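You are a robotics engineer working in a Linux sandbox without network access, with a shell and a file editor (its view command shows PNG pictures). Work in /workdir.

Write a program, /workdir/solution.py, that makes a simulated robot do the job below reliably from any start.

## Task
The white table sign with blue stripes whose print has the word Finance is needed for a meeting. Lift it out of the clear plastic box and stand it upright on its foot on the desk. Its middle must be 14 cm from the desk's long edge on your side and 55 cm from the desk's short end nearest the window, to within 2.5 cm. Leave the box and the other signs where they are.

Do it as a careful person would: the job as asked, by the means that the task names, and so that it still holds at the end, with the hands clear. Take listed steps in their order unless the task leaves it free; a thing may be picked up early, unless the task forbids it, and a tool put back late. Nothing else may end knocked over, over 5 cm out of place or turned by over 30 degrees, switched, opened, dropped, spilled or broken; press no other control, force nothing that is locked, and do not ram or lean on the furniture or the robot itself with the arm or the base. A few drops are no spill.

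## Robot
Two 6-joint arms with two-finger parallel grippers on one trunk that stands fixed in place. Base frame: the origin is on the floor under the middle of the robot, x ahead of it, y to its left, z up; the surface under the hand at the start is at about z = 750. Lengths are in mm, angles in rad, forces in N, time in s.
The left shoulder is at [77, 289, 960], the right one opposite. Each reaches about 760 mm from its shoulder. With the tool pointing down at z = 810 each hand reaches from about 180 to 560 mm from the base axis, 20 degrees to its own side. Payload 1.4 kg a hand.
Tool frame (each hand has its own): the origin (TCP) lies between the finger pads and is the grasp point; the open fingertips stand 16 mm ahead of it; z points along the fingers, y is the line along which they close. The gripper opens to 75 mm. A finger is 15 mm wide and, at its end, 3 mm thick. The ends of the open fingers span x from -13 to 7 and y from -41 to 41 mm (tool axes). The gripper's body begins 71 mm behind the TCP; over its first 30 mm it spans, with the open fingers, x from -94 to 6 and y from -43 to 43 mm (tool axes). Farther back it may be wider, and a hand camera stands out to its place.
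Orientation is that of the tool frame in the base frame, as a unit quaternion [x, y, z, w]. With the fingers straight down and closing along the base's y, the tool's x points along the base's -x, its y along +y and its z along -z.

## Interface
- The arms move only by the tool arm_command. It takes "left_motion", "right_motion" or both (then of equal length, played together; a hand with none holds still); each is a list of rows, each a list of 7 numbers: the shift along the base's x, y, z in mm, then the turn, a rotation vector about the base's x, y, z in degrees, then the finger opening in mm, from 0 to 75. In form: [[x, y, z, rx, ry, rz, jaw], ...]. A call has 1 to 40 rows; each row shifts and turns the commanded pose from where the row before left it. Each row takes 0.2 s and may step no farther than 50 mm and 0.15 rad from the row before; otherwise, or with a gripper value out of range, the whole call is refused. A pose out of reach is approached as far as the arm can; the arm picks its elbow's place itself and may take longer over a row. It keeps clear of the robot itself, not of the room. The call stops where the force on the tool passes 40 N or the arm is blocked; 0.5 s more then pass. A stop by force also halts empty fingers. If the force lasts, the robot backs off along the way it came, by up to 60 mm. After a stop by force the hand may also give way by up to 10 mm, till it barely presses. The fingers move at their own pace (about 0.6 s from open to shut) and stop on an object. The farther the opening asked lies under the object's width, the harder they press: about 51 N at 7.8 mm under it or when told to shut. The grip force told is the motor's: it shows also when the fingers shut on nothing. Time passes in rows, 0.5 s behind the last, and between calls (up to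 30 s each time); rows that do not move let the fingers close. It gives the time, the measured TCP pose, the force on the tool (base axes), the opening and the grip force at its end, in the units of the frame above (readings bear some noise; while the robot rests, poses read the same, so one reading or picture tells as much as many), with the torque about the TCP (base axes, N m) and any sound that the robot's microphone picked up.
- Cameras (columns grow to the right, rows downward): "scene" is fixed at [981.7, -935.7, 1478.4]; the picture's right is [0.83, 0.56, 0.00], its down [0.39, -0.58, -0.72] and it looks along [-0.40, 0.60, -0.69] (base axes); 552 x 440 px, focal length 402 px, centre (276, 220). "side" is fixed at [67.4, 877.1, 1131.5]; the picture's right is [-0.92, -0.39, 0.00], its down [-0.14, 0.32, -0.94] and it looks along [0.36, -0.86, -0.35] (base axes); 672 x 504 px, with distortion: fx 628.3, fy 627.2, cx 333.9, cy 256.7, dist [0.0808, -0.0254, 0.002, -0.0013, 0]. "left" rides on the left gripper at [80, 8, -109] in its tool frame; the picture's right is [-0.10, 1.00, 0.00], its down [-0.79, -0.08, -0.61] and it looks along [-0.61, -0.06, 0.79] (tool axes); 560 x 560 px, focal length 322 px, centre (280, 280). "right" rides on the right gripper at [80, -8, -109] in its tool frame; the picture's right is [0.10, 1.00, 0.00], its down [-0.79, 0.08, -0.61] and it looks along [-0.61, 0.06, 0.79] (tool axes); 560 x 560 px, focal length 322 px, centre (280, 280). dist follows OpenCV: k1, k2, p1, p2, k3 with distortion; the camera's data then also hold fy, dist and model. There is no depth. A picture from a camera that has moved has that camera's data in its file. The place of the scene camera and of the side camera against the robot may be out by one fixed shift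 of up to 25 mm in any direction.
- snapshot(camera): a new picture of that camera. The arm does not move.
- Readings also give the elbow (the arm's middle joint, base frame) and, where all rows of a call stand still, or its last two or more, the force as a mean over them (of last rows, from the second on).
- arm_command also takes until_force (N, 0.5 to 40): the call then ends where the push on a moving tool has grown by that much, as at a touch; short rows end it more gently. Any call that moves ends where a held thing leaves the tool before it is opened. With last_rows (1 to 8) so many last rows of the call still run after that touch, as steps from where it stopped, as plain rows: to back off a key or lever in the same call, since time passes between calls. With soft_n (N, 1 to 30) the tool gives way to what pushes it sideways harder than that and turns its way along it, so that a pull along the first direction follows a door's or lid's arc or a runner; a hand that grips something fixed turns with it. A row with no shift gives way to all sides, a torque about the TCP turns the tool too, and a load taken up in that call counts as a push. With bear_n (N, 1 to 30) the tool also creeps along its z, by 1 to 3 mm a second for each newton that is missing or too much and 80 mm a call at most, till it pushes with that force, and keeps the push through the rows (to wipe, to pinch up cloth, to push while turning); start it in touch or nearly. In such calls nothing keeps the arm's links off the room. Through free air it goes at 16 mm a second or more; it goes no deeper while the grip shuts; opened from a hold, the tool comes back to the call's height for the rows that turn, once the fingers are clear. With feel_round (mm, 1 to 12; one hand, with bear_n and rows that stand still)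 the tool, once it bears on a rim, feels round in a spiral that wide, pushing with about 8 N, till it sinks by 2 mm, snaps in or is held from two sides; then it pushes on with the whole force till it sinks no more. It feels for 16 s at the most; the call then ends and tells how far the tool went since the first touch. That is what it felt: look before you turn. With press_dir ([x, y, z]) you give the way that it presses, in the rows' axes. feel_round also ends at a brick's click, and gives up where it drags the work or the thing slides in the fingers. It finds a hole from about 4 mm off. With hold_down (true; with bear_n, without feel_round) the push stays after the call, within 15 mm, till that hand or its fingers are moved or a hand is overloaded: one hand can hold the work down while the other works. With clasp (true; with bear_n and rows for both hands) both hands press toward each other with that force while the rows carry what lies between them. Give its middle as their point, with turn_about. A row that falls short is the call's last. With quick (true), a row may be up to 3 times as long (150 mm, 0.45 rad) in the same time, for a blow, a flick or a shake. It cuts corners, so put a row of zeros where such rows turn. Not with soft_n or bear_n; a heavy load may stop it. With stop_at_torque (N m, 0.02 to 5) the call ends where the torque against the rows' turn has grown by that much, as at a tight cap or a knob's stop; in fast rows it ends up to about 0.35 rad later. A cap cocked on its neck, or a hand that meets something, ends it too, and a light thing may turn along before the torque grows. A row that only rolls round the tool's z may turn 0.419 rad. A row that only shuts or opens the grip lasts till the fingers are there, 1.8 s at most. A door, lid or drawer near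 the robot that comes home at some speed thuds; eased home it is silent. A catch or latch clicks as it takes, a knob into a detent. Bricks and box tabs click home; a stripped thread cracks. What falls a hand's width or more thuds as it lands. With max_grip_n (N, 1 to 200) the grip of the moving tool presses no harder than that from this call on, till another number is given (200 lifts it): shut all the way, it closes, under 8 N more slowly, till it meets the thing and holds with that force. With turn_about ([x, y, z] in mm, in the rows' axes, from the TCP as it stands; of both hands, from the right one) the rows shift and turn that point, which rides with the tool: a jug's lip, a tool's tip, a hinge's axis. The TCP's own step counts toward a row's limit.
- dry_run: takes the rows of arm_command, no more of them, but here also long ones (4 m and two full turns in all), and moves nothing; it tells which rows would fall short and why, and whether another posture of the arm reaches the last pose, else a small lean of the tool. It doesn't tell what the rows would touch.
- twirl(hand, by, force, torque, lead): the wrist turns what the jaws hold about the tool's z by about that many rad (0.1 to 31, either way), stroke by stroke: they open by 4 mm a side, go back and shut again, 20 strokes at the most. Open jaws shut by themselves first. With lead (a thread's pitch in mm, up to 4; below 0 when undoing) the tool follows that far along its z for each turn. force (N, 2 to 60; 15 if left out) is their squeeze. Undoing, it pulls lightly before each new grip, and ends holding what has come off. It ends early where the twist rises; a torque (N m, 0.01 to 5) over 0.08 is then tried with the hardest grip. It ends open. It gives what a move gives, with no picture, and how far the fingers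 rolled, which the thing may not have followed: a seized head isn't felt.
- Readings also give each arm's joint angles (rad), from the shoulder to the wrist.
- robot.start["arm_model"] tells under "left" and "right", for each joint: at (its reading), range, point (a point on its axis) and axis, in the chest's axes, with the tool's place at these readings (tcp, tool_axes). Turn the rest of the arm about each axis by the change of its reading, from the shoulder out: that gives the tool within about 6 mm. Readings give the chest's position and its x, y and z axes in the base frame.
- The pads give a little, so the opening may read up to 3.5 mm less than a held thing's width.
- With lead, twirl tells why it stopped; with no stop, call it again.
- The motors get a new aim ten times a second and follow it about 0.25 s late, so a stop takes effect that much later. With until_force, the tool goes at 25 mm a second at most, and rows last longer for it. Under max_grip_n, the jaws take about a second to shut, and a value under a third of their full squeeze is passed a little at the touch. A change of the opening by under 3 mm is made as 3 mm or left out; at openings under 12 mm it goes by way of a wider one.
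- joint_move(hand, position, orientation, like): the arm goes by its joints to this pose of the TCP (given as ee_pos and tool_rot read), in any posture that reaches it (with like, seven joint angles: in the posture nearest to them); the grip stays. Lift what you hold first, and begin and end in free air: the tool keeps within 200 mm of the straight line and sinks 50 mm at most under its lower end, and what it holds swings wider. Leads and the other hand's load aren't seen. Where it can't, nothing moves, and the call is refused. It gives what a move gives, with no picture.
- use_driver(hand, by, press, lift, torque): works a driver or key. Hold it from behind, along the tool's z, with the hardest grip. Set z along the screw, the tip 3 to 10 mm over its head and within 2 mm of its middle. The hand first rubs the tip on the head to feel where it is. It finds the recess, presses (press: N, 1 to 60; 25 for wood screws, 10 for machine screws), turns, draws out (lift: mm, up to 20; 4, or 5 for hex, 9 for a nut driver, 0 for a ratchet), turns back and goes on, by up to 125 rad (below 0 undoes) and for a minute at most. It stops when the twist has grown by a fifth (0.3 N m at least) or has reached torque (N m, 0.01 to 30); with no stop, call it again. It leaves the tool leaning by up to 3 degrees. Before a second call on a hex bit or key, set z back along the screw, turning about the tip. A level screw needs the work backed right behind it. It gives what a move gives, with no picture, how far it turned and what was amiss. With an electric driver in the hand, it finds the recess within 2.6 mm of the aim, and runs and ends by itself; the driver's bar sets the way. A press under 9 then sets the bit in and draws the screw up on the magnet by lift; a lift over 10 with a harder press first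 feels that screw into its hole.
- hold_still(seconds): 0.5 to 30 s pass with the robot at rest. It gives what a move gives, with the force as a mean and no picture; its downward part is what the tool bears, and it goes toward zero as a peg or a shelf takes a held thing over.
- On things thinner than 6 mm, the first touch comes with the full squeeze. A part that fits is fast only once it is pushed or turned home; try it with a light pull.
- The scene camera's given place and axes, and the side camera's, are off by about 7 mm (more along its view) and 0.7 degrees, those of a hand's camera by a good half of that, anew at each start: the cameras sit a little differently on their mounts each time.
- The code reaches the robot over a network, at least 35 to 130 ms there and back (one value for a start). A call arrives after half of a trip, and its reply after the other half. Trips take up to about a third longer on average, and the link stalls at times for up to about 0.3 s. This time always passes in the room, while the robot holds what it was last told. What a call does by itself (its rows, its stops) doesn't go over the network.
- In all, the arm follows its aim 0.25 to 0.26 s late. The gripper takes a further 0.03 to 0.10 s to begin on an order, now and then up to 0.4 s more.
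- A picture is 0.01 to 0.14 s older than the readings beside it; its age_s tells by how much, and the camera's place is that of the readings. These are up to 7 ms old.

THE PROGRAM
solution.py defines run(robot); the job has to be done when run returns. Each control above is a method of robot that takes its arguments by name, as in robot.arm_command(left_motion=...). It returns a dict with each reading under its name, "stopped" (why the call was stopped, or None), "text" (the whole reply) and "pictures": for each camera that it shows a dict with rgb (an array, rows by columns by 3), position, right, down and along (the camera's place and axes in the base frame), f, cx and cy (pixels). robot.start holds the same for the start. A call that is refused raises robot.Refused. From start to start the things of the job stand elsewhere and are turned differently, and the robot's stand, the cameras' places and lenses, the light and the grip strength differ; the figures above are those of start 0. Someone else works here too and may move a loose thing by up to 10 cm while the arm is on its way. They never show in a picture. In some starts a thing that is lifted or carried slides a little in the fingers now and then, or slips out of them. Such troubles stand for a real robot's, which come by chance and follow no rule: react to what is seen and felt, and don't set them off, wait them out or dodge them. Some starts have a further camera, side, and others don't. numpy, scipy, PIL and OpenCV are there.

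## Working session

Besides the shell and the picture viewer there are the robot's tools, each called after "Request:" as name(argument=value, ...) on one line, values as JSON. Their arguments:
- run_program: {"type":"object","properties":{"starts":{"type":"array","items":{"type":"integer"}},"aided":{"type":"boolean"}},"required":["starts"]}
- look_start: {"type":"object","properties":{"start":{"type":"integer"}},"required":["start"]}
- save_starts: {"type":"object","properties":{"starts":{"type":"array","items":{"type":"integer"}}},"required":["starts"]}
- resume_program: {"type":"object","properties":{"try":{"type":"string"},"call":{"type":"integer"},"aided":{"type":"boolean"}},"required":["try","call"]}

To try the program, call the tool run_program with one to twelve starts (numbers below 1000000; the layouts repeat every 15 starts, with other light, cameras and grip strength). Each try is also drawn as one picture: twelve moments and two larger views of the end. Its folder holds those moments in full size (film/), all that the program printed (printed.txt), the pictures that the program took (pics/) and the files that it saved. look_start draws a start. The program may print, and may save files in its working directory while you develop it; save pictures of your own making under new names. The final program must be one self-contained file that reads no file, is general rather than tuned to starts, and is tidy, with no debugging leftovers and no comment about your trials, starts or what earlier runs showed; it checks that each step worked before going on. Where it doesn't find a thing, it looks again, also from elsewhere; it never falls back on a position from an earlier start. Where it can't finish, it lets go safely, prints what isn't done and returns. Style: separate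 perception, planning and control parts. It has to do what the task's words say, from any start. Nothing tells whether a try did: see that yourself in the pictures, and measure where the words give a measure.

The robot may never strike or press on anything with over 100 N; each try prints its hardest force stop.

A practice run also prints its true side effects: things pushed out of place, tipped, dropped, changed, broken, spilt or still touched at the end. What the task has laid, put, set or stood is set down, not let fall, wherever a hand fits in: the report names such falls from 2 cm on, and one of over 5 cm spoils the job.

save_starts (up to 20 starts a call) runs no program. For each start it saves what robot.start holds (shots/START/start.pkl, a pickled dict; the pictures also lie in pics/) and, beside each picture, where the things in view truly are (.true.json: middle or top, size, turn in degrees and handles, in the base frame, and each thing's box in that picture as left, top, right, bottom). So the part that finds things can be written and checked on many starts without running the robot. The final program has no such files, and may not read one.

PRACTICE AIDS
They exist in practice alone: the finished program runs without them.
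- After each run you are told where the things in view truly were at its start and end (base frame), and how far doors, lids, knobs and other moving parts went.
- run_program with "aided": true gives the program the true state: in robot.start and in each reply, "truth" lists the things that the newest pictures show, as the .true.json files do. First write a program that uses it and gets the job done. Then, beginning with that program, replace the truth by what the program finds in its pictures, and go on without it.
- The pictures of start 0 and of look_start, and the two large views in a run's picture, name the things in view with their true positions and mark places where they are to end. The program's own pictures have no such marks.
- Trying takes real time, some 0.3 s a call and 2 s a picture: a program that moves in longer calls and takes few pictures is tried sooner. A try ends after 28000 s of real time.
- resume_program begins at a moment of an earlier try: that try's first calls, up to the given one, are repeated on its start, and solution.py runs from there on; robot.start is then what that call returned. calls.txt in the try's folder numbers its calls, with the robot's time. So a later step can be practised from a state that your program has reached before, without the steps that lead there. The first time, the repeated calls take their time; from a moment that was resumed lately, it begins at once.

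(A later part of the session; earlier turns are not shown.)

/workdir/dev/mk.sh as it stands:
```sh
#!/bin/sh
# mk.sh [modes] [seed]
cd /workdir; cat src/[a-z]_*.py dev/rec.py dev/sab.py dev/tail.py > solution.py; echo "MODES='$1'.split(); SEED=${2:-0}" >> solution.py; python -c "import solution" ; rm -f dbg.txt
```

```bash
cd /workdir && cat src/c_desk.py src/d_box.py src/e_arm.py src/f_plan.py
```

```text
# ---- The desk. Its frame lies at the near corner by the window, which is on the robot's right:
# x leads inward from the long edge (border 0), y inward from the short end (border 1).

def colour_steps(view):
    """Pixels where warm wood gives way to something cooler, and the way toward the wood."""
    tint = cv2.GaussianBlur(view.rgb[..., 0] - view.rgb[..., 2], (0, 0), 1.3) * 1000 / np.median(view.grey[:200])
    across, down = (cv2.Sobel(tint, cv2.CV_32F, *order) for order in ((1, 0), (0, 1)))
    rows, columns = np.nonzero(cv2.Canny(across.astype(np.int16), down.astype(np.int16), 50, 100, L2gradient=True))
    pixels = np.column_stack([columns, rows]).astype(float)
    inward = np.column_stack([across[rows, columns], down[rows, columns]])
    inward /= np.linalg.norm(inward, axis=1, keepdims=True)
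    inner, outer = (view.sample(view.warm, pixels + reach * inward) for reach in (5, -9))
    keep = (inner - outer > 0.1) & view.shows(pixels)
    return pixels[keep], inward[keep]


def straight_runs(pixels, count=4):
    """The longest straight rows among the pixels, each as its two ends."""
    random = np.random.default_rng(0)
    for _ in range(count):
        if len(pixels) < 50:
            return
        first, second = pixels[random.integers(len(pixels), size=(2, 300))]
        normals = (second - first)[:, ::-1] * [1, -1]
        normals /= np.linalg.norm(normals, axis=1, keepdims=True) + 1e-9
        near = np.abs(normals @ pixels.T - (normals * first).sum(axis=1, keepdims=True)) < 1.2
        members = near[np.argmax(near.sum(axis=1) * normals.any(axis=1))]
        for _ in range(3):
            middle = pixels[members].mean(axis=0)
            along, normal = np.linalg.svd(pixels[members] - middle, full_matrices=False)[2]
            members = np.abs((pixels - middle) @ normal) < 1.3
        if members.sum() < 50:
            return
        yield middle + np.outer(np.percentile((pixels[members] - middle) @ along, [8, 92]), along)
        pixels = pixels[~members]


def ends_the_desk(view, ends, border):
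    """Whether there is wood all along the inner side of this line and none beyond it."""
    first, second = view.on_level(ends, DESK_Z)
    inward = unit(np.cross(UP, second - first))
    inward *= np.sign(inward[border])

    def warmth(distances, overhang):
        along = first + np.outer(np.linspace(-overhang, 1 + overhang, 30), second - first)
        pixels = view.project(along + np.multiply.outer(distances, inward)[:, None]).reshape(-1, 2)
        return view.sample(view.warm, pixels[view.shows(pixels)])

    inner, outer = warmth(np.arange(15, 100, 10), 0), warmth(-np.arange(15, 260, 10), 0.3)
    if min(len(inner), len(outer)) < 30:
        return False
    between = np.median(inner) - 0.1
    return np.mean(outer > between) < 0.15 and np.mean(inner > between) > 0.7 and np.median(inner) > 0.05


def top_edge(view, runs, border):
    """The board's side shows as a narrow band: of the lines next to the longest, take the inner one."""
    first, second = view.on_level(runs[0], DESK_Z)
    inward = unit(np.cross(UP, second - first))
    depths = [(view.on_level(ends, DESK_Z) - first) @ inward * np.sign(inward[border]) for ends in runs]
    return runs[np.argmax([depth.mean() if depth.max() < 14 and np.ptp(depth) < 4 else -1 for depth in depths])]


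def desk_borders(view):
    """The desk's borders in this view, as (view, border, two pixels on it)."""
    pixels, inward = colour_steps(view)
    points = view.on_level(pixels, DESK_Z)
    along = view.on_level(pixels + inward[:, ::-1] * [1, -1], DESK_Z) - points
    onto = view.on_level(pixels + inward, DESK_Z) - points
    near = np.linalg.norm(points - view.camera.p, axis=1) < 1000
    for border in (0, 1):
        runs_along = np.abs(along[:, border]) < 0.6 * np.abs(along[:, 1 - border])
        faces_inward = np.cross(along, onto)[:, 2] * along[:, 1 - border] * (2 * border - 1) > 0
        runs = [ends for ends in straight_runs(pixels[near & runs_along & faces_inward]) if ends_the_desk(view, ends, border)]
        if runs:
            yield view, border, top_edge(view, runs, border)


class Survey:
    """Measures the desk and the signs on it from pictures between which only an arm's base turned.

    A hand's camera lies degrees away from where it is read, but in one posture that error stays.
    It is found together with the scene: the desk's borders are straight and square, and signs of
    known size stand or lie on it. Besides this shared error, each picture has a small one of its own.
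    """

    SHARED_SPREAD = np.array([20, 20, 6, 0.06, 0.06, 0.06])
    OWN_SPREAD = np.array([0.003, 0.003, 0.003, 0.005])

    def __init__(self, pivot):
        self.pivot = pivot
        self.views, self.borders, self.sightings, self.rests = [], [], [], []
        self.corner, self.shared = np.zeros(3), np.zeros(6)
        self.own, self.stands = np.zeros((0, 4)), np.zeros((0, 4))
        self.knows_desk = False

    @property
    def desk(self):
        return stand_at([*self.corner[:2], DESK_Z], self.corner[2])

    @property
    def goal(self):
        return self.desk.apply([FROM_EDGE, FROM_END, 0])

    def add(self, views, signs, borders=()):
        """Takes in views between which nothing has moved, with their standing or lying signs and desk borders."""
        first = len(self.stands)
        self.views += views
        self.own = np.vstack([self.own, np.zeros((len(views), 4))])
        for sign in signs:
            card, rest = self.locate(sign), LYING if sign.lying else STANDING
            place = card @ (rest @ CARD_ON_STAND).inverse()
            same = [k for k in range(first, len(self.stands)) if self.rests[k] is rest and apart(self.stands[k, :3], place.p) < 90]
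            self.sightings.append((sign, same[0] if same else len(self.stands)))
            if not same:
                self.stands = np.vstack([self.stands, [*place.p[:2], 0, place.heading]])
                self.rests.append(rest)
        self.borders += borders
        self._adjust()
        return self

    def camera(self, view):
        """Where the view's camera truly was. Straight ahead of its base, the hand is where it is read."""
        own = self.own[self.views.index(view)]
        ahead = min((self._azimuth(other) for other in self.views), key=abs)
        link = turn(self._azimuth(view) * UP)
        shift = link @ self.shared[:3] - turn(ahead * UP) @ self.shared[:3] * [1, 1, 0]
        camera = view.camera.turned(link @ (self.shared[3:] + own[:3]), about=view.hand.p).shifted(shift)
        return camera.turned(own[3] * UP, about=self.pivot)

    def correction(self, view):
        """The motion that takes what is measured in this view to where it truly is."""
        return self.camera(view) @ view.camera.inverse()

    def locate(self, sign):
        return self.correction(sign.view) @ sign.pose

    def stand_of(self, sign):
        """The adjusted stand of a sign that was taken in."""
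        return self._stand(next(index for seen, index in self.sightings if seen is sign))

    def all_stands(self):
        return [self._stand(index) for index in range(len(self.stands))]

    def _azimuth(self, view):
        return azimuth_of(view.hand.p - self.pivot)

    def _stand(self, index):
        x, y, rise, heading = self.stands[index]
        return stand_at([x, y, DESK_Z + rise], heading) @ self.rests[index]

    def _border_errors(self, view, camera, border, ends):
        """Pixels from the seen line to the modelled one."""
        desk = self.desk
        normal = camera.R.T @ unit(np.cross(desk.p - camera.p, desk.R[:, 1 - border]))
        return view.rays(ends, Pose(np.zeros(3), np.eye(3))) @ normal * view.K[0, 0] / np.linalg.norm(normal[:2])

    def _errors(self, values, borders, scale):
        self.corner, self.shared, own, stands = np.split(values, np.cumsum([3, 6, self.own.size]))
        self.own, self.stands = own.reshape(-1, 4), stands.reshape(-1, 4)
        cameras = {view: self.camera(view) for view in self.views}
        groups = [self._border_errors(view, cameras[view], border, ends) / 0.7 for view, border, ends in borders]
        for sign, index in self.sightings:
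            camera = cameras[sign.view]
            card = facing(camera, self._stand(index) @ CARD_ON_STAND)
            groups.append((sign.view.project(card.apply(CARD_CORNERS), camera) - sign.pixels).ravel())
        misfits = [np.mean(group ** 2) / scale ** 2 + 1e-9 for group in groups]
        errors = [group * np.sqrt(np.log1p(misfit) / misfit) for group, misfit in zip(groups, misfits)]
        priors = [self.shared / self.SHARED_SPREAD, (self.own / self.OWN_SPREAD).ravel(), self.stands[:, 2] / 2, self.corner / 1e4]
        return np.concatenate(errors + priors)

    def _likely_borders(self):
        """The border lines that most views agree on, and the corner where they meet."""
        likely, corner = [], np.zeros(3)
        for border in (0, 1):
            lines = [line for line in self.borders if line[1] == border]
            marks = np.array([view.on_level(ends, DESK_Z, self.camera(view))[:, border].mean() for view, _, ends in lines])
            if lines:
                corner[border] = max(np.sort(marks), key=lambda mark: np.sum(np.abs(marks - mark) < 60))
                likely += [line for line, mark in zip(lines, marks) if abs(mark - corner[border]) < 80]
        return likely, corner

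    def _adjust(self):
        """Least squares in which an observation counts ever less the worse it fits as a whole."""
        borders, corner = self._likely_borders()
        values = np.concatenate([self.corner if self.knows_desk else corner, self.shared, self.own.ravel(), self.stands.ravel()])
        for scale in (4, 1.5) if self.knows_desk else (20, 4, 1.5):
            values = least_squares(self._errors, values, args=(borders, scale), x_scale="jac", ftol=1e-3, max_nfev=12).x
        self._errors(values, borders, 1)
        agreed = [border for view, border, ends in borders
                  if np.abs(self._border_errors(view, self.camera(view), border, ends)).max() < 3]
        self.knows_desk = agreed.count(0) >= 2 and agreed.count(1) >= 2


# ---- The box. Its frame lies on the desk under its middle, with y along its length.

def rim_distance(points):
    """How far points, given in the box's frame, lie outside the middle line of its rim, seen from above."""
    beyond = np.abs(points[..., :2]) - [BOX_WIDTH / 2 - BOX_CORNER, BOX_LENGTH / 2 - BOX_CORNER]
    return np.linalg.norm(np.maximum(beyond, 0), axis=-1) + np.minimum(beyond.max(axis=-1), 0) - BOX_CORNER


def find_box(survey, near, reach, least_score, step=3):
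    """The box within reach of a point, or None. Its clear rim shows as a cool band over the wood."""
    def plane(cells):
        return np.moveaxis(np.mgrid[-cells:cells + 1, -cells:cells + 1, 0:1][..., 0], 0, -1) * float(step)

    around, outline = plane(81 + reach // step), plane(81)
    points = around + [near[0], near[1], DESK_Z + BOX_HEIGHT - 4]
    coolness, shown = 0, 0
    for view in survey.views:
        pixels = view.project(points, survey.camera(view))
        warm = view.sample(view.warm, pixels)
        band = cv2.GaussianBlur(warm, (0, 0), RIM_WIDTH / step) - cv2.GaussianBlur(warm, (0, 0), 3 / step)
        coolness, shown = coolness + np.clip(band / 0.03, -1, 1) * view.shows(pixels), shown + view.shows(pixels)
    coolness = (coolness / np.maximum(shown, 1)).astype(np.float32)
    fits = []
    for heading in np.radians(np.arange(-90, 90, 2)):
        rim = np.exp(-0.5 * (rim_distance(outline @ turn(heading * UP)) / (0.3 * RIM_WIDTH)) ** 2).astype(np.float32)
        _, score, _, (column, row) = cv2.minMaxLoc(cv2.matchTemplate(coolness, rim / rim.sum(), cv2.TM_CCORR))
        fits.append((score, heading, row, column))
    score, heading, row, column = max(fits)
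    return stand_at([*points[row + 81, column + 81, :2], DESK_Z], heading) if score > least_score else None


# ============================================================================================
# Planning
# ============================================================================================

def tool_axes(heading, tilt, roll=0.0):
    """Fingers down, then tilted toward the heading, then rolled about their own line."""
    return turn(heading * UP) @ turn([0, -tilt, 0]) @ np.diag([-1.0, 1, -1]) @ turn([0, 0, roll])


class Arm:
    """The kinematics of one arm, from the model that the robot gives."""

    LIMIT_MARGIN = 0.04

    def __init__(self, start, hand):
        model = start["arm_model"][hand]
        self.turning = np.flatnonzero(np.ptp(model["range"], axis=1) > 0)
        chest = Pose(np.array(start["chest position"]), Rotation.from_matrix(np.transpose(start["chest axes"])).as_matrix())
        self.rest = np.array(model["at"])[self.turning]
        self.limits = np.array(model["range"])[self.turning].T
        self.points = chest.apply(np.array(model["point"])[self.turning])
        self.axes = np.array([unit(chest.R @ axis) for axis in np.array(model["axis"])[self.turning]])
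        self.tool = chest @ Pose(np.array(model["tcp"]), Rotation.from_matrix(np.transpose(model["tool_axes"])).as_matrix())
        self.base = self.points[0] * [1, 1, 0]

    def _chain(self, joints):
        link, points, axes = Pose(np.zeros(3), np.eye(3)), [], []
        for point, axis, R in zip(self.points, self.axes, turn(self.axes * (joints - self.rest)[:, None])):
            points.append(link.apply(point))
            axes.append(link.R @ axis)
            link = link @ Pose(point - R @ point, R)
        return link @ self.tool, np.array(points), np.array(axes)

    def forward(self, joints):
        return self._chain(joints)[0]

    def nearest(self, target, seed=None, margin=0.0):
        """The joints that bring the tool nearest to the target, and by how much it falls short."""
        joints = (self.rest if seed is None else seed).copy()
        low, high = self.limits[0] + margin, self.limits[1] - margin
        for _ in range(60):
            tool, points, axes = self._chain(joints)
            error = np.concatenate([target.p - tool.p, 200 * rotvec(target.R @ tool.R.T)])
            jacobian = np.vstack([np.cross(axes, tool.p - points).T, 200 * axes.T])
            pull = jacobian.T @ error
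            jacobian[:, (joints <= low) & (pull < 0) | (joints >= high) & (pull > 0)] = 0
            step = np.linalg.solve(jacobian.T @ jacobian + 50 * np.eye(len(joints)), jacobian.T @ error)
            moved = np.clip(joints + step * min(1, 0.4 / (np.abs(step).max() + 1e-9)), low, high)
            if np.abs(moved - joints).max() < 2e-4:
                break
            joints = moved
        return joints, float(np.linalg.norm(error))

    def reaches(self, target, spare=0.0):
        """Whether the target is in reach, also when it lies that much farther out."""
        outward = unit((target.p - self.base) * [1, 1, 0])
        return self.nearest(target.shifted(spare * outward), margin=self.LIMIT_MARGIN)[1] < 1.5

    def station(self, azimuth, radius, z, tilt, swing=0.0):
        """A tool pose round the arm's base; swing turns the heading away from straight outward."""
        return Pose(self.base + radius * level(azimuth) + z * UP, tool_axes(azimuth + swing, tilt))

    def azimuth(self, point):
        return azimuth_of(point - self.base)


def block(*spans):
    """Points that fill a block, about 10 mm apart."""
    return np.array(list(product(*(np.linspace(low, high, int(np.ceil((high - low) / 10)) + 1) for low, high in spans))))


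def outside(*excesses):
    """The least distance of points from a solid, given how far they exceed it along its axes."""
    excess = np.column_stack(excesses)
    return float(np.min(np.linalg.norm(np.maximum(excess, 0), axis=1) + np.minimum(excess.max(axis=1), 0)))


# The hand in its tool frame: the gripper's body, its motor, the camera's stalk and the camera.
HAND_BODY = np.vstack([block((-94, 6), (-45, 45), (-101, -71)), block((-76, -12), (-32, 32), (-190, -101)),
                       block((-12, 85), (-15, 15), (-137, -123)), block((80, 106), (-22, 22), (-141, -113))])
HAND = np.vstack([HAND_BODY, block((-13, 7), (-36, 36), (-71, 16))])
SIGN_FOOT = block((-SIGN_LENGTH / 2, SIGN_LENGTH / 2), (-FOOT_WIDTH / 2, FOOT_WIDTH / 2), (0, 0))

ROBOT_FRONT = 150.0  # the x up to which the robot's own body is in the way of a low hand
SAG = 8.0  # how much lower the hand may be than it is meant to
SLIDE_ROOM = 45.0  # how far a held sign may sink in the fingers
FOOT_GRIP = 21.0  # from the middle of the foot to the TCP, when the fingertips reach in up to the plate
NEARLY_UPRIGHT = np.radians(34)  # held by its foot, a sign can be righted this far before the hand nears the desk


@dataclass
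class Scene:
    """What one look round has shown. Signs are given by their stands."""

    desk: Pose
    goal: np.ndarray
    sign: Pose
    others: list
    box: Pose

    @property
    def sign_in_box(self):
        return rim_distance(self.box.inverse().apply(self.sign.p)) < 0

    @property
    def sign_lies(self):
        return self.sign.R[2, 2] < 0.5

    @property
    def far_to_go(self):
        return self.sign_in_box or self.sign_lies or apart(self.sign.p, self.goal) > 120

    @property
    def carrying_height(self):
        return BOX_HEIGHT + SLIDE_ROOM + 30 if self.far_to_go else 30.0

    def remeasure(self, stand, arm):
        """Takes the sign's place as this arm measures it from near; what is close to it goes along."""
        shift = (stand.p - self.sign.p) * [1, 1, 0]
        if self.sign_in_box:
            self.box = self.box.shifted(shift)
        if not self.far_to_go:
            self.goal = self.goal + shift
        self.sign = pointing(stand, stand.p - arm.base)

    def clearance(self, points):
        """How far the points stay from the box and from the other signs."""
        local = self.box.inverse().apply(points)
        walls = outside(np.abs(rim_distance(local)) - RIM_WIDTH / 2, local[:, 2] - BOX_HEIGHT)
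        return min([walls] + [sign_clearance(stand, points) for stand in self.others])


def sign_clearance(stand, points):
    x, y, z = stand.inverse().apply(points).T
    return outside(np.abs(x) - SIGN_LENGTH / 2, np.abs(y) - FOOT_WIDTH / 2, z - SIGN_HEIGHT)


def pointing(stand, way):
    """A sign looks the same from both ends: this gives its stand with x leading that way."""
    return stand if stand.R[:, 0] @ (way * [1, 1, 0]) > 0 else Pose(stand.p, stand.R * [-1, -1, 1])


def close_views(arm, stand):
    """Tool poses from which the hand's camera sees the whole card from near, the easiest first."""
    stand = pointing(stand, stand.p - arm.base)
    poses = [stand @ Pose(np.array([-back, side * 55, 235]), tool_axes(-side * np.radians(36), np.radians(26)))
             for back in (75, 110) for side in sorted((1, -1), key=lambda side: side * wrapped(arm.azimuth(stand.p) - stand.heading - 0.2))]
    return [pose for pose in poses if arm.reaches(pose)]


def plan_grip(arm, scene):
    """The tool's pose in the sign's frame, or None: deep, clear of the rim and, if it can be, good for the goal too.

    The fingers close on the two faces of the plate or, if the sign lies, on the half of its foot that sticks up.
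    They lean within the plane of what they hold, which lengthens the reach.
    """
    stand, grips = scene.sign, []
    part, heights = STANDING, SIGN_HEIGHT - np.arange(40, 61, 3)
    if scene.sign_lies:
        part, heights = Pose(FOOT_THICKNESS / 2 * UP, turn([-np.sign(stand.R[2, 1]) * np.pi / 2, 0, 0])), [FOOT_GRIP]
    for tilt, offset in product(range(0, 36, 5), range(0, 66, 5)):
        rated = []
        for height in heights:
            grip = part @ Pose(np.array([-offset, 0, height]), tool_axes(0, np.radians(tilt)))
            points = (stand @ grip).apply(HAND)
            room = min(scene.clearance(points), sign_clearance(stand, points[:len(HAND_BODY)]))
            safety = 1.5 * min(room, 11) + 2 * min(scene.clearance(points - SAG * UP), 5)
            rated.append((safety - height - 0.15 * offset - 0.1 * tilt, room, grip))
        grips.append(max(rated, key=lambda entry: entry[0]))
    grips = [grip for _, room, grip in sorted(grips, key=lambda entry: -entry[0]) if room > 4]
    needs = [(stand, 10)]
    if not scene.sign_lies:
        needs += [(stand.shifted(scene.carrying_height * UP), 0)]
        needs += [(stand_at(scene.goal + 30 * UP, arm.azimuth(scene.goal)), spare) for spare in (0, 25)]
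    for count in range(len(needs), 0, -1):
        for grip in grips:
            if all(arm.reaches(place @ grip, spare) for place, spare in needs[count - 1::-1]):
                return grip
    return None


def plan_place(arm, scene, grip):
    """The stand nearest to the goal at which this grip can set the sign down with room to spare, or None."""
    rest, least_room, spares = STANDING, 22, (10,)
    outward = scene.sign.heading - arm.azimuth(scene.sign.p)
    if scene.sign_lies:
        rest, least_room, spares = tipped(-np.sign(scene.sign.R[2, 1]) * NEARLY_UPRIGHT), 60, (-80, 10)
        outward = -azimuth_of((rest @ grip).R[:, 2])
    points = rest.apply(np.vstack([grip.apply(HAND), SIGN_FOOT, CARD_ON_STAND.apply(SIGN_CORNERS)]))
    for shift in sorted(block((-160, 260), (-260, 160), (0, 0)), key=np.linalg.norm):
        spot, rated = scene.goal + shift, []
        for swing in np.radians(np.arange(-40, 41, 5)):
            stand = stand_at(spot, arm.azimuth(spot) + outward + swing)
            room = scene.clearance(stand.apply(points))
            to_edge = scene.desk.inverse().apply(stand.apply(SIGN_FOOT))[:, 0].min()
            if min(room, to_edge, stand.apply(points)[:, 0].min() - ROBOT_FRONT) > least_room:
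                rated.append((min(room, least_room + 43) - 30 * abs(swing), stand @ rest))
        for _, stand in sorted(rated, key=lambda entry: -entry[0]):
            if all(arm.reaches(stand @ grip, spare) for spare in spares):
                return stand
    return None


def grip_after_slide(hand, grip, seen):
    """The grip once the sign has turned in the fingers and sunk as seen; from afar, only these two are measured well."""
    stand = hand @ grip.inverse()
    stand = stand.turned(rotvec(stand.R.T @ seen.R)[1] * stand.R[:, 1], about=hand.p)
    return stand.shifted(((seen @ CARD_ON_STAND).p - (stand @ CARD_ON_STAND).p) * UP).inverse() @ hand


def plan_way_back(scene, taken, grip):
    """Two tool poses just over where the sign was taken: for the sign as it now hangs, and once it has tipped level."""
    hanging, home = ((stand @ CARD_ON_STAND).apply(SIGN_CORNERS) for stand in (taken @ grip.inverse(), scene.sign))
    low, high = home.min(axis=0) - hanging.min(axis=0), home.max(axis=0) - hanging.max(axis=0)
    return taken.shifted([*(low + high)[:2] / 2, low[2] + 20]), Pose((scene.sign @ grip).p + 20 * UP, taken.R)


def leaned_into_reach(arm, target):
    """The target, with the fingers leaning away from the arm's base or toward it as far as they have to."""
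    axis = level(arm.azimuth(target.p) - np.pi / 2)
    poses = (target.turned(angle * axis) for angle in np.radians(sorted(range(57, -58, -3), key=abs)))
    return next((pose for pose in poses if arm.reaches(pose)), target)


def within_reach(arm, target):
    """The target, drawn toward the arm's base as far as it has to be, or leaned where that doesn't help."""
    inward = unit((arm.base - target.p) * [1, 1, 0])
    poses = (target.shifted(distance * inward) for distance in range(0, 120, 5))
    return next((pose for pose in poses if arm.reaches(pose)), None) or leaned_into_reach(arm, target)
```

```bash
cd /workdir && cat src/g_control.py src/h_job.py
```

```text
# ============================================================================================
# Control
# ============================================================================================

class Setback(Exception):
    """A step didn't work; the job goes on with a fresh look at the desk."""


class Hands:
    """Moves the arms. Each move starts from the measured pose, which takes out the joints' sag."""

    ROW_TURN, MAX_ROWS = 0.13, 40

    def __init__(self, robot):
        self.robot, self.readings = robot, robot.start
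        self.arms = {hand: Arm(robot.start, hand) for hand in ("left", "right")}
        self.jaw = {hand: min(75.0, robot.start[hand + "_width"]) for hand in self.arms}

    def pose(self, hand):
        return Pose(np.array(self.readings[hand + "_ee_pos"]), Rotation.from_quat(self.readings[hand + "_tool_rot"]).as_matrix())

    def width(self, hand):
        return self.readings[hand + "_width"]

    def force(self, hand):
        return np.array(self.readings[hand + "_force"])

    def look(self, hand):
        return View(self.robot.snapshot(camera=hand)["pictures"][hand], self.pose(hand))

    def _play(self, paths, **options):
        """Runs the hands along lists of poses of equal length; tells why it stopped, if it did."""
        rows = {hand + "_motion": [[*(b.p - a.p).tolist(), *np.degrees(rotvec(b.R @ a.R.T)).tolist(), float(self.jaw[hand])]
                                   for a, b in zip(path, path[1:])] for hand, path in paths.items()}
        for first in range(0, max(map(len, rows.values())), self.MAX_ROWS):
            part = {name: motion[first:first + self.MAX_ROWS] for name, motion in rows.items()}
            self.readings = self.robot.arm_command(**part, **options)
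            if self.readings["stopped"]:
                break
        return self.readings["stopped"]

    def _glide(self, curves, row_length, **options):
        """Follows curves (functions from 0..1 to a pose) with a soft start and a soft stop."""
        count = 2
        while True:
            shares = np.linspace(0, 1, count + 1)
            paths = {hand: [curve(s * s * (3 - 2 * s)) for s in shares] for hand, curve in curves.items()}
            excess = max(max(np.linalg.norm(b.p - a.p) / row_length, np.linalg.norm(rotvec(b.R @ a.R.T)) / self.ROW_TURN)
                         for path in paths.values() for a, b in zip(path, path[1:]))
            if excess <= 1:
                return self._play({hand: path + path[-1:] for hand, path in paths.items()}, **options)
            count = max(count + 1, int(count * excess))

    def _by_joints(self, hand, target):
        arm = self.arms[hand]
        start, _ = arm.nearest(self.pose(hand), np.array(self.readings[hand + "_joint angles"])[arm.turning])
        end, _ = min((arm.nearest(target, seed, arm.LIMIT_MARGIN) for seed in (start, arm.rest)), key=lambda found: round(found[1]))
        return lambda share: arm.forward(start + share * (end - start))

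    def travel(self, row_length=45.0, **targets):
        """Takes one or both hands through free air, by ways that their joints allow."""
        return self._glide({hand: self._by_joints(hand, target) for hand, target in targets.items()}, row_length)

    def straight(self, hand, target, row_length=25.0, **options):
        start = self.pose(hand)
        return self._glide({hand: lambda share: start.toward(target, share)}, row_length, **options)

    def swing(self, hand, azimuth):
        """Turns the arm at its base alone, so that the other joints keep their errors."""
        start, arm = self.pose(hand), self.arms[hand]
        angle = azimuth - arm.azimuth(start.p)
        return self._glide({hand: lambda share: start.turned(share * angle * UP, about=arm.base)}, 45.0)

    def set_jaw(self, hand, width):
        self.jaw[hand] = width
        self._play({hand: [self.pose(hand)] * 4})

    def let_go(self, hand):
        """Opens the fingers and draws them back along their own line, off what is between them."""
        self.set_jaw(hand, max(self.jaw[hand], 55.0))
        pose = self.pose(hand)
        self.straight(hand, pose.shifted(-100 * pose.R[:, 2]))

    def tip_upright(self, hand):
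        """Lets go of the foot of a sign that rests on its far edge: the upper finger presses it flat, then leaves."""
        self.set_jaw(hand, 16.0)
        pose = self.pose(hand)
        back, drop = -unit(pose.R[:, 2] * [1, 1, 0]), pose.p[2] - DESK_Z - 16
        way = ((0, 0), (0, 0.3), (0, 0.6), (2, 0.85), (6, 1), (14, 1), (25, 0.9), (38, 0.6), (50, 0), (50, -1))
        self._play({hand: [pose.shifted(away * back - share * drop * UP) for away, share in way]})

    def holds(self, hand):
        return self.jaw[hand] == 0 and 1.5 < self.width(hand) < 9

    def nudge(self, hand, shift):
        """One short step of the commanded pose, and time to settle."""
        start = self.pose(hand)
        return self._play({hand: [start] + [start.shifted(shift)] * 2})

    def lower_through_free_air(self, hand, target):
        """Tells whether the hand got there. Friction may hold it back or stop it once; a thing in the way does so twice."""
        stopped = None
        for _ in range(2):
            stopped = self.straight(hand, target, 15, until_force=28 if stopped else 15)
            short = self.pose(hand).p[2] - target.p[2]
            if short < 9:
                return True
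        self.nudge(hand, min(2 * short, 40) * UP)
        return False

    def lower_to_touch(self, hand, step=5.0):
        """Lowers what is held in steps till the soft arm no longer follows and feels a push from below.

        The last steps are taken back, so that the hand doesn't sink when the fingers open.
        """
        heights = [self.pose(hand).p[2]]
        while self.holds(hand) and heights[-1] > DESK_Z + 10 and len(heights) < 60:
            stopped = self.nudge(hand, -step * UP)
            heights.append(self.pose(hand).p[2])
            push = self.force(hand)[2]
            stalled = len(heights) > 4 and heights[-3] - heights[-1] < 0.7 * step
            if stopped or push > 7 or stalled and push > 2:
                self.nudge(hand, 2 * step * UP)
                return True
        return False


# ============================================================================================
# The job
# ============================================================================================

# Postures to look round in: radius, height, tilt and swing of the tool, and the azimuths of the base (degrees).
LOOKOUTS = {
    "left": [(335, 1070, 26, -52, (17, -10)), (300, 1070, 22, 40, (-40, -18, 5)), (290, 1070, 20, -35, (45, 20, -5, -30))],
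    "right": [(220, 1040, 13, 0, (35, 10, -15, -35, -55)), (205, 1060, 15, 0, (45, 22, 0, -22, -42, -62))],
}
OUT_OF_THE_WAY = np.radians(-55)  # the right arm's azimuth while the left hand carries
TRAVEL_Z = 1020.0
GOOD_ENOUGH = TOLERANCE / 2
ROUNDS = 8


class Scout:
    """Takes the hands' cameras to where they see, and keeps what is known from one look to the next."""

    def __init__(self, hands):
        self.hands, self.finder = hands, SignFinder()
        self.desk_survey = self.desk = None
        self.box = None
        self.last_place = None  # where the wanted sign was last read or set down
        self.passed_over = []   # places of signs on which the word could not be read from near

    def was_at(self, point):
        return self.last_place is not None and apart(point, self.last_place.p) < 70

    def raise_hands(self):
        """Takes the hands up over everything, and shuts the fingers so that they hide little."""
        hands = self.hands
        for hand, arm in hands.arms.items():
            for ahead, slack in ((0, 25), (40, 50)):
                pose = hands.pose(hand)
                if pose.p[2] < TRAVEL_Z - slack:
                    hands.straight(hand, leaned_into_reach(arm, pose.shifted([ahead, 0, TRAVEL_Z - pose.p[2]])), 40)
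            if hands.pose(hand).p[2] < TRAVEL_Z - 50:
                raise Setback(f"the {hand} hand could not be raised")
            hands.jaw[hand] = 0.0

    def sweep(self, hand, lookout):
        """Takes pictures while the arm turns at its base; gives their survey and the signs in them."""
        (radius, z, *angles), azimuths = lookout[:4], np.radians(lookout[4])
        arm, views = self.hands.arms[hand], []
        if self.hands.travel(**{hand: arm.station(azimuths[0], radius, z, *np.radians(angles))}):
            raise Setback(f"the {hand} hand was stopped on its way to look round")
        for azimuth in azimuths:
            if views:
                self.hands.swing(hand, azimuth)
            views.append(self.hands.look(hand))
        expected = self.last_place and self.last_place @ CARD_ON_STAND
        signs = [sign for view in views for sign in self.finder.find(view, expected) if sign.standing or sign.lying]
        borders = [line for view in views for line in desk_borders(view)] if hand == "right" else []
        return Survey(arm.base).add(views, signs, borders), signs

    def likeliest(self, survey, signs):
        """The sighting most likely to be of the wanted sign, or None."""
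        def likelihood(sign):
            place = survey.locate(sign).p
            if any(apart(place, other) < 60 for other in self.passed_over):
                return 0
            return sign.reads + 0.25 * self.was_at(place) - max(0.0, 0.8 - sign.visible) - 0.1 * (sign.area < 2500)

        best = max(signs, key=likelihood, default=None)
        return best if best is not None and likelihood(best) > 0.52 else None

    def look_round(self):
        """Finds the desk, the box and the signs, from further places as long as one of them is missing."""
        self.raise_hands()
        left, left_signs = self.sweep("left", LOOKOUTS["left"][0])
        for lookout in LOOKOUTS["right"]:
            right, right_signs = self.sweep("right", lookout)
            if right.knows_desk:
                break
        else:
            raise Setback("the desk's edge and end were not found")
        self.desk_survey, self.desk = right, right.desk
        sighting = self.likeliest(right, right_signs) if self.box else None
        sign = right.stand_of(sighting) if sighting else None
        if sign is not None and rim_distance(self.box.inverse().apply(sign.p)) < 0:
            sign = None
        others = right.all_stands()
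        for lookout in LOOKOUTS["left"]:
            if lookout is not LOOKOUTS["left"][0]:
                left, left_signs = self.sweep("left", lookout)
            others += [stand for stand in left.all_stands() if all(apart(stand.p, other.p) > 120 for other in others)]
            sighting = self.likeliest(left, left_signs)
            if sign is None and sighting:
                sign = left.stand_of(sighting)
            if sign is not None:
                self.box = find_box(left, (self.box or sign).p, 160, 0.6 if self.box else 0.42) or self.box
                if self.box:
                    return Scene(right.desk, right.goal, sign, [other for other in others if apart(other.p, sign.p) > 100], self.box)
        self.passed_over = []
        raise Setback("the sign was not found" if sign is None else "the box was not found")

    def measure(self, hand, poses, stand):
        """Reads and measures the standing sign from the first of the poses that shows it; gives the sighting and its survey."""
        for pose in poses:
            if self.hands.travel(**{hand: pose}):
                raise Setback(f"the {hand} hand was stopped on its way to the sign")
            view = self.hands.look(hand)
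            signs = self.finder.find(view, stand @ CARD_ON_STAND)
            sign = next((sign for sign in signs if sign.standing and sign.wanted), None)
            if sign:
                survey = Survey(self.hands.arms[hand].base).add([view], [sign])
                self.last_place = survey.stand_of(sign)
                if apart(self.last_place.p, stand.p) > 40:
                    raise Setback("the sign is no longer where it was seen")
                return sign, survey
        if not self.was_at(stand.p):
            self.passed_over.append(stand.p)
        raise Setback("the word could not be read from near")

    def look_at_held(self, expected, asides):
        """The true stand of the sign that the left hand holds, or None; the right hand looks past it by these angles."""
        guesses = [expected @ Pose(np.array([0, aside, -20 - 80 * abs(pitch)]), turn([0, pitch, 0])) @ CARD_ON_STAND
                   for aside in (-25, 0, 25) for pitch in (-0.1, 0.05, 0.2, 0.35, 0.5, 0.65, 0.8)]
        survey, arm = self.desk_survey, self.hands.arms["right"]
        for aside in np.radians(asides):
            self.hands.swing("right", arm.azimuth(expected.p) - aside)
            view = self.hands.look("right")
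            survey.add([view], [], list(desk_borders(view)))
            sign = self.finder.follow(view, [survey.correction(view).inverse() @ guess for guess in guesses])
            if sign and sign.reads > 0.5 and sign.lean < 1.1:
                seen = self.desk @ survey.desk.inverse() @ survey.locate(sign) @ CARD_ON_STAND.inverse()
                if np.linalg.norm(seen.p - expected.p) < 170:
                    return pointing(seen, expected.R[:, 0])
        return None


class Move:
    """One hand takes the sign once and sets it down upright, at its place or as near to that as it can."""

    def __init__(self, scout, scene):
        self.scout, self.scene, self.hands = scout, scene, scout.hands
        self.hand = "left" if scene.sign.p[1] > 0 else "right"
        self.arm = self.hands.arms[self.hand]
        self.tool_error = np.eye(3)  # the turn by which the hand truly differs from its readings
        self.grip = self.place = self.taken = None

    @property
    def pose(self):
        return self.hands.pose(self.hand)

    def pick_up(self):
        """Plans grip and place, measures from near, comes down in stages and grips."""
        hands, hand, arm, scene = self.hands, self.hand, self.arm, self.scene
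        scene.remeasure(scene.sign, arm)
        if not scene.sign_lies:
            survey = self.measure(close_views(arm, scene.sign))
            if scene.sign_in_box:
                scene.box = find_box(survey, scene.box.p, 45, 0.33) or scene.box
        self.grip = plan_grip(arm, scene)
        if self.grip is None:
            raise Setback("no grip on the sign is in reach")
        if scene.sign_lies:
            hands.travel(**{hand: leaned_into_reach(arm, self.over_grip(200))})
        else:
            side = 1 if hand == "left" else -1
            beside = [within_reach(arm, self.over_grip(120, side * aside)) for aside in (60, -75, 90)]
            self.measure(beside + close_views(arm, scene.sign))
        self.place = plan_place(arm, scene, self.grip)
        if self.place is None:
            raise Setback("there is no room in reach to set the sign down")
        hands.jaw[hand] = 62.0
        over, *stages, last = (leaned_into_reach(arm, self.over_grip(height)) for height in (110, 70, 38, 12, 0))
        if hands.straight(hand, over) or not all(hands.lower_through_free_air(hand, stage) for stage in stages):
            raise Setback("the hand met something on its way down")
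        hands.lower_through_free_air(hand, last)  # if it falls short here, the fingers are deep enough all the same
        hands.set_jaw(hand, 0.0)
        self.taken, self.scout.last_place = self.pose, scene.sign
        if not hands.holds(hand):
            hands.let_go(hand)
            raise Setback("the fingers did not get hold of the sign")

    def measure(self, poses):
        sign, survey = self.scout.measure(self.hand, poses, self.scene.sign)
        self.scene.remeasure(survey.stand_of(sign), self.arm)
        self.tool_error = survey.correction(sign.view).R
        return survey

    def over_grip(self, height, aside=0.0):
        pose = self.scene.sign @ self.grip
        return Pose(pose.p + height * UP + aside * pose.R[:, 1], self.tool_error.T @ pose.R)

    def set_down(self):
        """Brings the held sign to its place; tells whether it was felt to rest there before the fingers opened."""
        try:
            self.lift()
            if self.scene.far_to_go:
                self.carry()
            else:
                self.shift()
        except (Setback, self.hands.robot.Refused):
            self.put_back()
            raise
        self.scout.last_place = self.place
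        rests = self.hands.lower_to_touch(self.hand)
        if self.scene.sign_lies and rests:
            self.hands.tip_upright(self.hand)
        else:
            self.hands.let_go(self.hand)
        return rests

    def go(self, target, row_length=25.0, by_joints=False):
        """Moves the held sign, and checks that it has come along freely."""
        hands, hand = self.hands, self.hand
        stopped = hands.travel(row_length, **{hand: target}) if by_joints else hands.straight(hand, target, row_length)
        if not hands.holds(hand):
            raise Setback("the sign slipped out of the fingers")
        if stopped:
            raise Setback("the sign met something on its way")
        if np.linalg.norm(self.pose.p - target.p) > 50:
            raise Setback("the arm fell short of where it was sent")

    def watch(self, asides):
        """The stand of the held sign as the other hand sees it, or None."""
        if self.hand == "right" or self.scene.sign_lies:
            return None
        return self.scout.look_at_held(self.pose @ self.grip.inverse(), asides)

    def lift(self):
        """Lifts the sign straight up; one that has slid to the fingertips is not carried any farther."""
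        hands, height, width = self.hands, self.scene.carrying_height, self.hands.width(self.hand)
        for share in (0.3, 1) if self.scene.far_to_go else (1,):
            self.go(leaned_into_reach(self.arm, self.taken.shifted(share * height * UP)))
        seen = self.watch((29, 34, 24))
        if seen is not None:
            self.grip = grip_after_slide(self.pose, self.grip, seen)
        elif hands.width(self.hand) < width - 0.45 and not self.scene.sign_lies:
            self.grip = self.grip.shifted((SIGN_HEIGHT + 10 - self.grip.p[2]) * UP)
        if self.grip.p[2] > SIGN_HEIGHT - 3 or seen is not None and angle_between(seen.R[:, 2], UP) > 0.3:
            raise Setback("the sign has slid to the fingertips")

    def shift(self):
        """Moves the sign a short way just over the desk."""
        stand = self.scene.sign
        target = self.taken.turned(wrapped(self.place.heading - stand.heading) * UP, about=stand.p)
        for _ in range(2):
            self.go(target.shifted(self.scene.carrying_height * UP + (self.place.p - stand.p) * [1, 1, 0]))

    def carry(self):
        """Carries the sign high over everything and brings it level just over its place."""
        arm, place = self.arm, self.place
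        if self.hand == "left":
            self.hands.swing("right", OUT_OF_THE_WAY)
        for stand in (self.scene.sign, place):
            self.go(within_reach(arm, stand.shifted((self.scene.carrying_height + 40) * UP) @ self.grip), 35, by_joints=True)
        self.scout.last_place = place
        self.go(within_reach(arm, place.shifted(140 * UP) @ self.grip))
        for height in (45, 18):
            seen = self.watch((21, 28, 35))
            if seen is not None:
                self.grip = seen.inverse() @ self.pose
            elif not self.scene.sign_lies:
                break
            self.go(within_reach(arm, place.shifted(height * UP) @ self.grip), 15)

    def put_back(self):
        """Takes a sign that is still held back to where it came from, and lets go."""
        if self.hands.holds(self.hand):
            hanging, flat = plan_way_back(self.scene, self.taken, self.grip)
            top = self.taken.p[2] + self.scene.carrying_height
            here, there = (leaned_into_reach(self.arm, pose.shifted((top - pose.p[2]) * UP)) for pose in (self.pose, hanging))
            with suppress(Setback):
                for target in (here, there, hanging, flat):
                    self.go(target, 15, by_joints=target is there)
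                self.scout.last_place = self.scene.sign
            self.hands.lower_to_touch(self.hand)
        self.hands.let_go(self.hand)


def run(robot):
    """Looks round, moves the sign and looks again, till the sign has been set down where it should stand."""
    scout, was_set_down = Scout(Hands(robot)), False
    for rounds_left in range(ROUNDS, -1, -1):
        try:
            scene = scout.look_round()
            miss = apart(scene.sign.p, scene.goal)
            state = f"the sign {'lies' if scene.sign_lies else 'stands'} {miss:.0f} mm from its place"
            if was_set_down and not scene.sign_lies and miss < (GOOD_ENOUGH if rounds_left else TOLERANCE):
                print(f"Done: {state}.")
                return
            if rounds_left:
                move = Move(scout, scene)
                move.pick_up()
                was_set_down = False
                was_set_down = move.set_down()
        except (Setback, robot.Refused) as setback:
            state = str(setback)
            print(f"Setback: {state}.")
    print(f"Not done: {state}.")
```

```bash
cd /workdir && dev/mk.sh "" && tail -3 solution.py && cat dev/sum.py && cat dev/d.sh
```

```text
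    _run(r)
run=recorded(_body)
MODES=''.split(); SEED=0
import sys,re,glob,pickle,numpy as np
from scipy.spatial.transform import Rotation
np.set_printoptions(precision=0,suppress=True,linewidth=200)
G=[(390,-200),(340,-200),(390,-150),(340,-150),(440,-250),(390,-200),(340,-250),(390,-150),(390,-200),(340,-150),(340,-250),(340,-200),(390,-150),(390,-250),(440,-250)]
num=lambda s:np.array(list(map(float,re.findall(r'-?\d+\.?\d*',s))))
for run in sorted(sum((glob.glob(f'/workdir/runs/{a}*') for a in sys.argv[1:]),[]),key=lambda r:(r.split('/')[-1][:3],int(r.split('start')[1]))):
    g=np.array(G[int(run.split('start')[1])%15]);L=open(run+'/dbg.txt').read().split('\n');out=[];S=None;z0=None
    for l in L:
        m=re.search(r'\| S \[(.*?)\] y(\S+) t(\S+) foot(\d+)',l)
        if m: S=num(m[1]);tilt=m[3];foot=m[4]
        a=re.search(r' at \[(.*?)\]',l)
        if 'plan_grip' in l: out.append('g'+'/'.join(re.findall(r'-?\d+',l)))
        if m and a and 'pick_up/set_jaw' in l: z0=num(a[1])[2]-S[2]; out.append(f'dz{z0:.0f}')
        if m and a and re.search(r'(go|put_back)/(straight|travel)' if 'let_go' not in l else 'xxx',l) and z0 is not None: out.append(f'{num(a[1])[2]-S[2]-z0:.0f}t{tilt}f{int(foot)-750}')
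        if m and 'let_go/set_jaw' in l: out.append(f'rel{S[:2]-g}')
        if '>> grip_after' in l: out.append('W'+l.split('grip ')[1].split(']')[0].replace('[','').replace('  ',' ').strip().replace(' ',','))
        if 'SABOTAGE' in l: out.append(l)
        if 'look_at_held' in l and '>>' in l and 'None' in l: out.append('BLIND')
        if 'look_round goal' in l:
            n=num(l.split('goal')[1].split(' h')[0]);out.append(f'| seen{n[3:5]-n[:2]}' if len(out) else '')
        if l.startswith('PRINT Set') or l.startswith('PRINT Not') or 'Traceback' in l: out.append(l[6:60].upper())
    print(run.split('/')[-1],*out)
#!/bin/sh
# short view of a run's log
grep -v "snapshot\|sweep .* t \|sweep/\|>> find \|swing" /workdir/runs/$1/dbg.txt | sed 's/_body\///; s/run\///; s/set_down\///; s/g\///g; s/others.*//; s/up\[0. 0.\]//g; s/lower_to_touch\///; s/\/straight//; s/  */ /g; s/\[ /[/g' | cut -c1-${2:-170}
```

Request:
run_program(starts=[89,74,79,85,87,88], aided=true)

```text
start 89: the program ran to its end; ended at 180 s after 112 calls; force stops 0; side effects: none; picture: runs/026_start89/film.png
truly, at the start (base frame, mm): table sign middle [620.0, 215.0, 808.0], turned 0.0 degrees; right desk top [590.0, -180.0, 750.0], turned -90.0 degrees; left latch of the clear box middle [617.0, 425.0, 860.0], turned to 158.0 degrees (shut 0.0, open 158.0); right latch of the clear box middle [621.0, 9.0, 860.0], turned to 158.0 degrees (shut 0.0, open 158.0); table sign middle [700.0, 600.0, 804.0], turned -76.0 degrees; table sign middle [496.0, -426.0, 804.0], turned 174.0 degrees; clear storage box middle [619.0, 217.0, 822.0], turned -89.0 degrees
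truly, at the end (base frame, mm): table sign middle [435.0, -252.0, 804.0], turned -46.0 degrees; right desk top [590.0, -180.0, 750.0], turned -90.0 degrees; clear storage box middle [618.0, 217.0, 822.0], turned -89.0 degrees; left latch of the clear box middle [616.0, 425.0, 860.0], turned to 158.0 degrees (shut 0.0, open 158.0); right latch of the clear box middle [620.0, 9.0, 860.0], turned to 158.0 degrees (shut 0.0, open 158.0); table sign middle [496.0, -426.0, 804.0], turned 174.0 degrees
truly, parts that move: left latch of the clear box turns from 0 (shut) to 158 (open) degrees: 158 at the start, 158 to 158 on the way, 158 at the end; right latch of the clear box turns from 0 (shut) to 158 (open) degrees: 158 at the start, 158 to 158 on the way, 158 at the end
Setback: the arm fell short of where it was sent.
Done: the sign stands 2 mm from its place.

start 74: the program ran to its end; ended at 101 s after 64 calls; force stops 0; side effects: none; picture: runs/026_start74/film.png
truly, at the start (base frame, mm): table sign middle [620.0, 215.0, 808.0], turned 0.0 degrees; right desk top [590.0, -180.0, 750.0], turned -90.0 degrees; left latch of the clear box middle [617.0, 425.0, 860.0], turned to 158.0 degrees (shut 0.0, open 158.0); right latch of the clear box middle [621.0, 9.0, 860.0], turned to 158.0 degrees (shut 0.0, open 158.0); table sign middle [496.0, -426.0, 804.0], turned 174.0 degrees; table sign middle [700.0, 600.0, 804.0], turned -76.0 degrees; clear storage box middle [619.0, 217.0, 822.0], turned -89.0 degrees
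truly, at the end (base frame, mm): table sign middle [435.0, -250.0, 804.0], turned -47.0 degrees; right desk top [590.0, -180.0, 750.0], turned -90.0 degrees; clear storage box middle [619.0, 217.0, 822.0], turned -89.0 degrees; left latch of the clear box middle [617.0, 425.0, 860.0], turned to 158.0 degrees (shut 0.0, open 158.0); right latch of the clear box middle [621.0, 9.0, 860.0], turned to 158.0 degrees (shut 0.0, open 158.0); table sign middle [496.0, -426.0, 804.0], turned 174.0 degrees
truly, parts that move: left latch of the clear box turns from 0 (shut) to 158 (open) degrees: 158 at the start, 158 to 158 on the way, 158 at the end; right latch of the clear box turns from 0 (shut) to 158 (open) degrees: 158 at the start, 158 to 158 on the way, 158 at the end
Done: the sign stands 2 mm from its place.

start 79: the program ran to its end; ended at 104 s after 65 calls; force stops 0; side effects: none; picture: runs/026_start79/film.png
truly, at the start (base frame, mm): table sign middle [620.0, 242.0, 808.0], turned 0.0 degrees; right desk top [590.0, -180.0, 750.0], turned -90.0 degrees; left latch of the clear box middle [617.0, 452.0, 860.0], turned to 158.0 degrees (shut 0.0, open 158.0); right latch of the clear box middle [621.0, 36.0, 860.0], turned to 158.0 degrees (shut 0.0, open 158.0); table sign middle [700.0, 600.0, 804.0], turned -76.0 degrees; clear storage box middle [619.0, 244.0, 822.0], turned -89.0 degrees; table sign middle [496.0, -399.0, 804.0], turned 174.0 degrees
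truly, at the end (base frame, mm): table sign middle [435.0, -253.0, 804.0], turned -37.0 degrees; right desk top [590.0, -180.0, 750.0], turned -90.0 degrees; clear storage box middle [619.0, 244.0, 822.0], turned -89.0 degrees; right latch of the clear box middle [621.0, 36.0, 860.0], turned to 158.0 degrees (shut 0.0, open 158.0); left latch of the clear box middle [617.0, 452.0, 860.0], turned to 158.0 degrees (shut 0.0, open 158.0); table sign middle [496.0, -399.0, 804.0], turned 174.0 degrees
truly, parts that move: left latch of the clear box turns from 0 (shut) to 158 (open) degrees: 158 at the start, 158 to 158 on the way, 158 at the end; right latch of the clear box turns from 0 (shut) to 158 (open) degrees: 158 at the start, 158 to 158 on the way, 158 at the end
Done: the sign stands 6 mm from its place.

start 85: the program ran to its end; ended at 97 s after 64 calls; force stops 0; side effects: none; picture: runs/026_start85/film.png
truly, at the start (base frame, mm): table sign middle [520.0, 71.0, 808.0], turned 0.0 degrees; right desk top [490.0, -180.0, 750.0], turned -90.0 degrees; right latch of the clear box middle [521.0, -135.0, 860.0], turned to 158.0 degrees (shut 0.0, open 158.0); left latch of the clear box middle [517.0, 281.0, 860.0], turned to 158.0 degrees (shut 0.0, open 158.0); table sign middle [396.0, -570.0, 804.0], turned 174.0 degrees; table sign middle [600.0, 600.0, 804.0], turned -76.0 degrees; clear storage box middle [519.0, 73.0, 822.0], turned -89.0 degrees
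truly, at the end (base frame, mm): table sign middle [338.0, -251.0, 804.0], turned -49.0 degrees; right desk top [490.0, -180.0, 750.0], turned -90.0 degrees; left latch of the clear box middle [517.0, 281.0, 860.0], turned to 158.0 degrees (shut 0.0, open 158.0); clear storage box middle [519.0, 73.0, 822.0], turned -89.0 degrees; table sign middle [396.0, -570.0, 804.0], turned 174.0 degrees
truly, parts that move: right latch of the clear box turns from 0 (shut) to 158 (open) degrees: 158 at the start, 158 to 158 on the way, 158 at the end; left latch of the clear box turns from 0 (shut) to 158 (open) degrees: 158 at the start, 158 to 158 on the way, 158 at the end; right cable flap turns from 0 (shut) to 100 (open) degrees: -0 at the start, -0 to -0 on the way, -0 at the end
Done: the sign stands 0 mm from its place.

start 87: the program ran to its end; ended at 102 s after 65 calls; force stops 0; side effects: none; picture: runs/026_start87/film.png
truly, at the start (base frame, mm): table sign middle [570.0, 183.0, 808.0], turned 0.0 degrees; right desk top [540.0, -80.0, 750.0], turned -90.0 degrees; clear storage box middle [569.0, 185.0, 822.0], turned -89.0 degrees; right latch of the clear box middle [571.0, -23.0, 860.0], turned to 158.0 degrees (shut 0.0, open 158.0); left latch of the clear box middle [567.0, 393.0, 860.0], turned to 158.0 degrees (shut 0.0, open 158.0); table sign middle [446.0, -458.0, 804.0], turned 174.0 degrees
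truly, at the end (base frame, mm): table sign middle [389.0, -156.0, 804.0], turned -45.0 degrees; right desk top [540.0, -80.0, 750.0], turned -90.0 degrees; clear storage box middle [569.0, 185.0, 822.0], turned -89.0 degrees; left latch of the clear box middle [567.0, 393.0, 860.0], turned to 158.0 degrees (shut 0.0, open 158.0); table sign middle [446.0, -458.0, 804.0], turned 174.0 degrees; right latch of the clear box middle [571.0, -23.0, 860.0], turned to 158.0 degrees (shut 0.0, open 158.0)
truly, parts that move: right latch of the clear box turns from 0 (shut) to 158 (open) degrees: 158 at the start, 158 to 158 on the way, 158 at the end; left latch of the clear box turns from 0 (shut) to 158 (open) degrees: 158 at the start, 158 to 158 on the way, 158 at the end; right cable flap turns from 0 (shut) to 100 (open) degrees: -0 at the start, -0 to -0 on the way, -0 at the end
Done: the sign stands 5 mm from its place.

start 88: the program ran to its end; ended at 97 s after 62 calls; force stops 0; side effects: none; picture: runs/026_start88/film.png
truly, at the start (base frame, mm): table sign middle [570.0, 195.0, 808.0], turned 0.0 degrees; right desk top [540.0, -180.0, 750.0], turned -90.0 degrees; left latch of the clear box middle [567.0, 405.0, 860.0], turned to 158.0 degrees (shut 0.0, open 158.0); right latch of the clear box middle [571.0, -11.0, 860.0], turned to 158.0 degrees (shut 0.0, open 158.0); table sign middle [650.0, 600.0, 804.0], turned -76.0 degrees; table sign middle [446.0, -446.0, 804.0], turned 174.0 degrees; clear storage box middle [569.0, 197.0, 822.0], turned -89.0 degrees
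truly, at the end (base frame, mm): table sign middle [388.0, -258.0, 804.0], turned -49.0 degrees; right desk top [540.0, -180.0, 750.0], turned -90.0 degrees; clear storage box middle [569.0, 197.0, 822.0], turned -89.0 degrees; left latch of the clear box middle [567.0, 405.0, 860.0], turned to 158.0 degrees (shut 0.0, open 158.0); table sign middle [446.0, -446.0, 804.0], turned 174.0 degrees; right latch of the clear box middle [571.0, -11.0, 860.0], turned to 158.0 degrees (shut 0.0, open 158.0)
truly, parts that move: left latch of the clear box turns from 0 (shut) to 158 (open) degrees: 158 at the start, 158 to 158 on the way, 158 at the end; right latch of the clear box turns from 0 (shut) to 158 (open) degrees: 158 at the start, 158 to 158 on the way, 158 at the end
Done: the sign stands 3 mm from its place.
```

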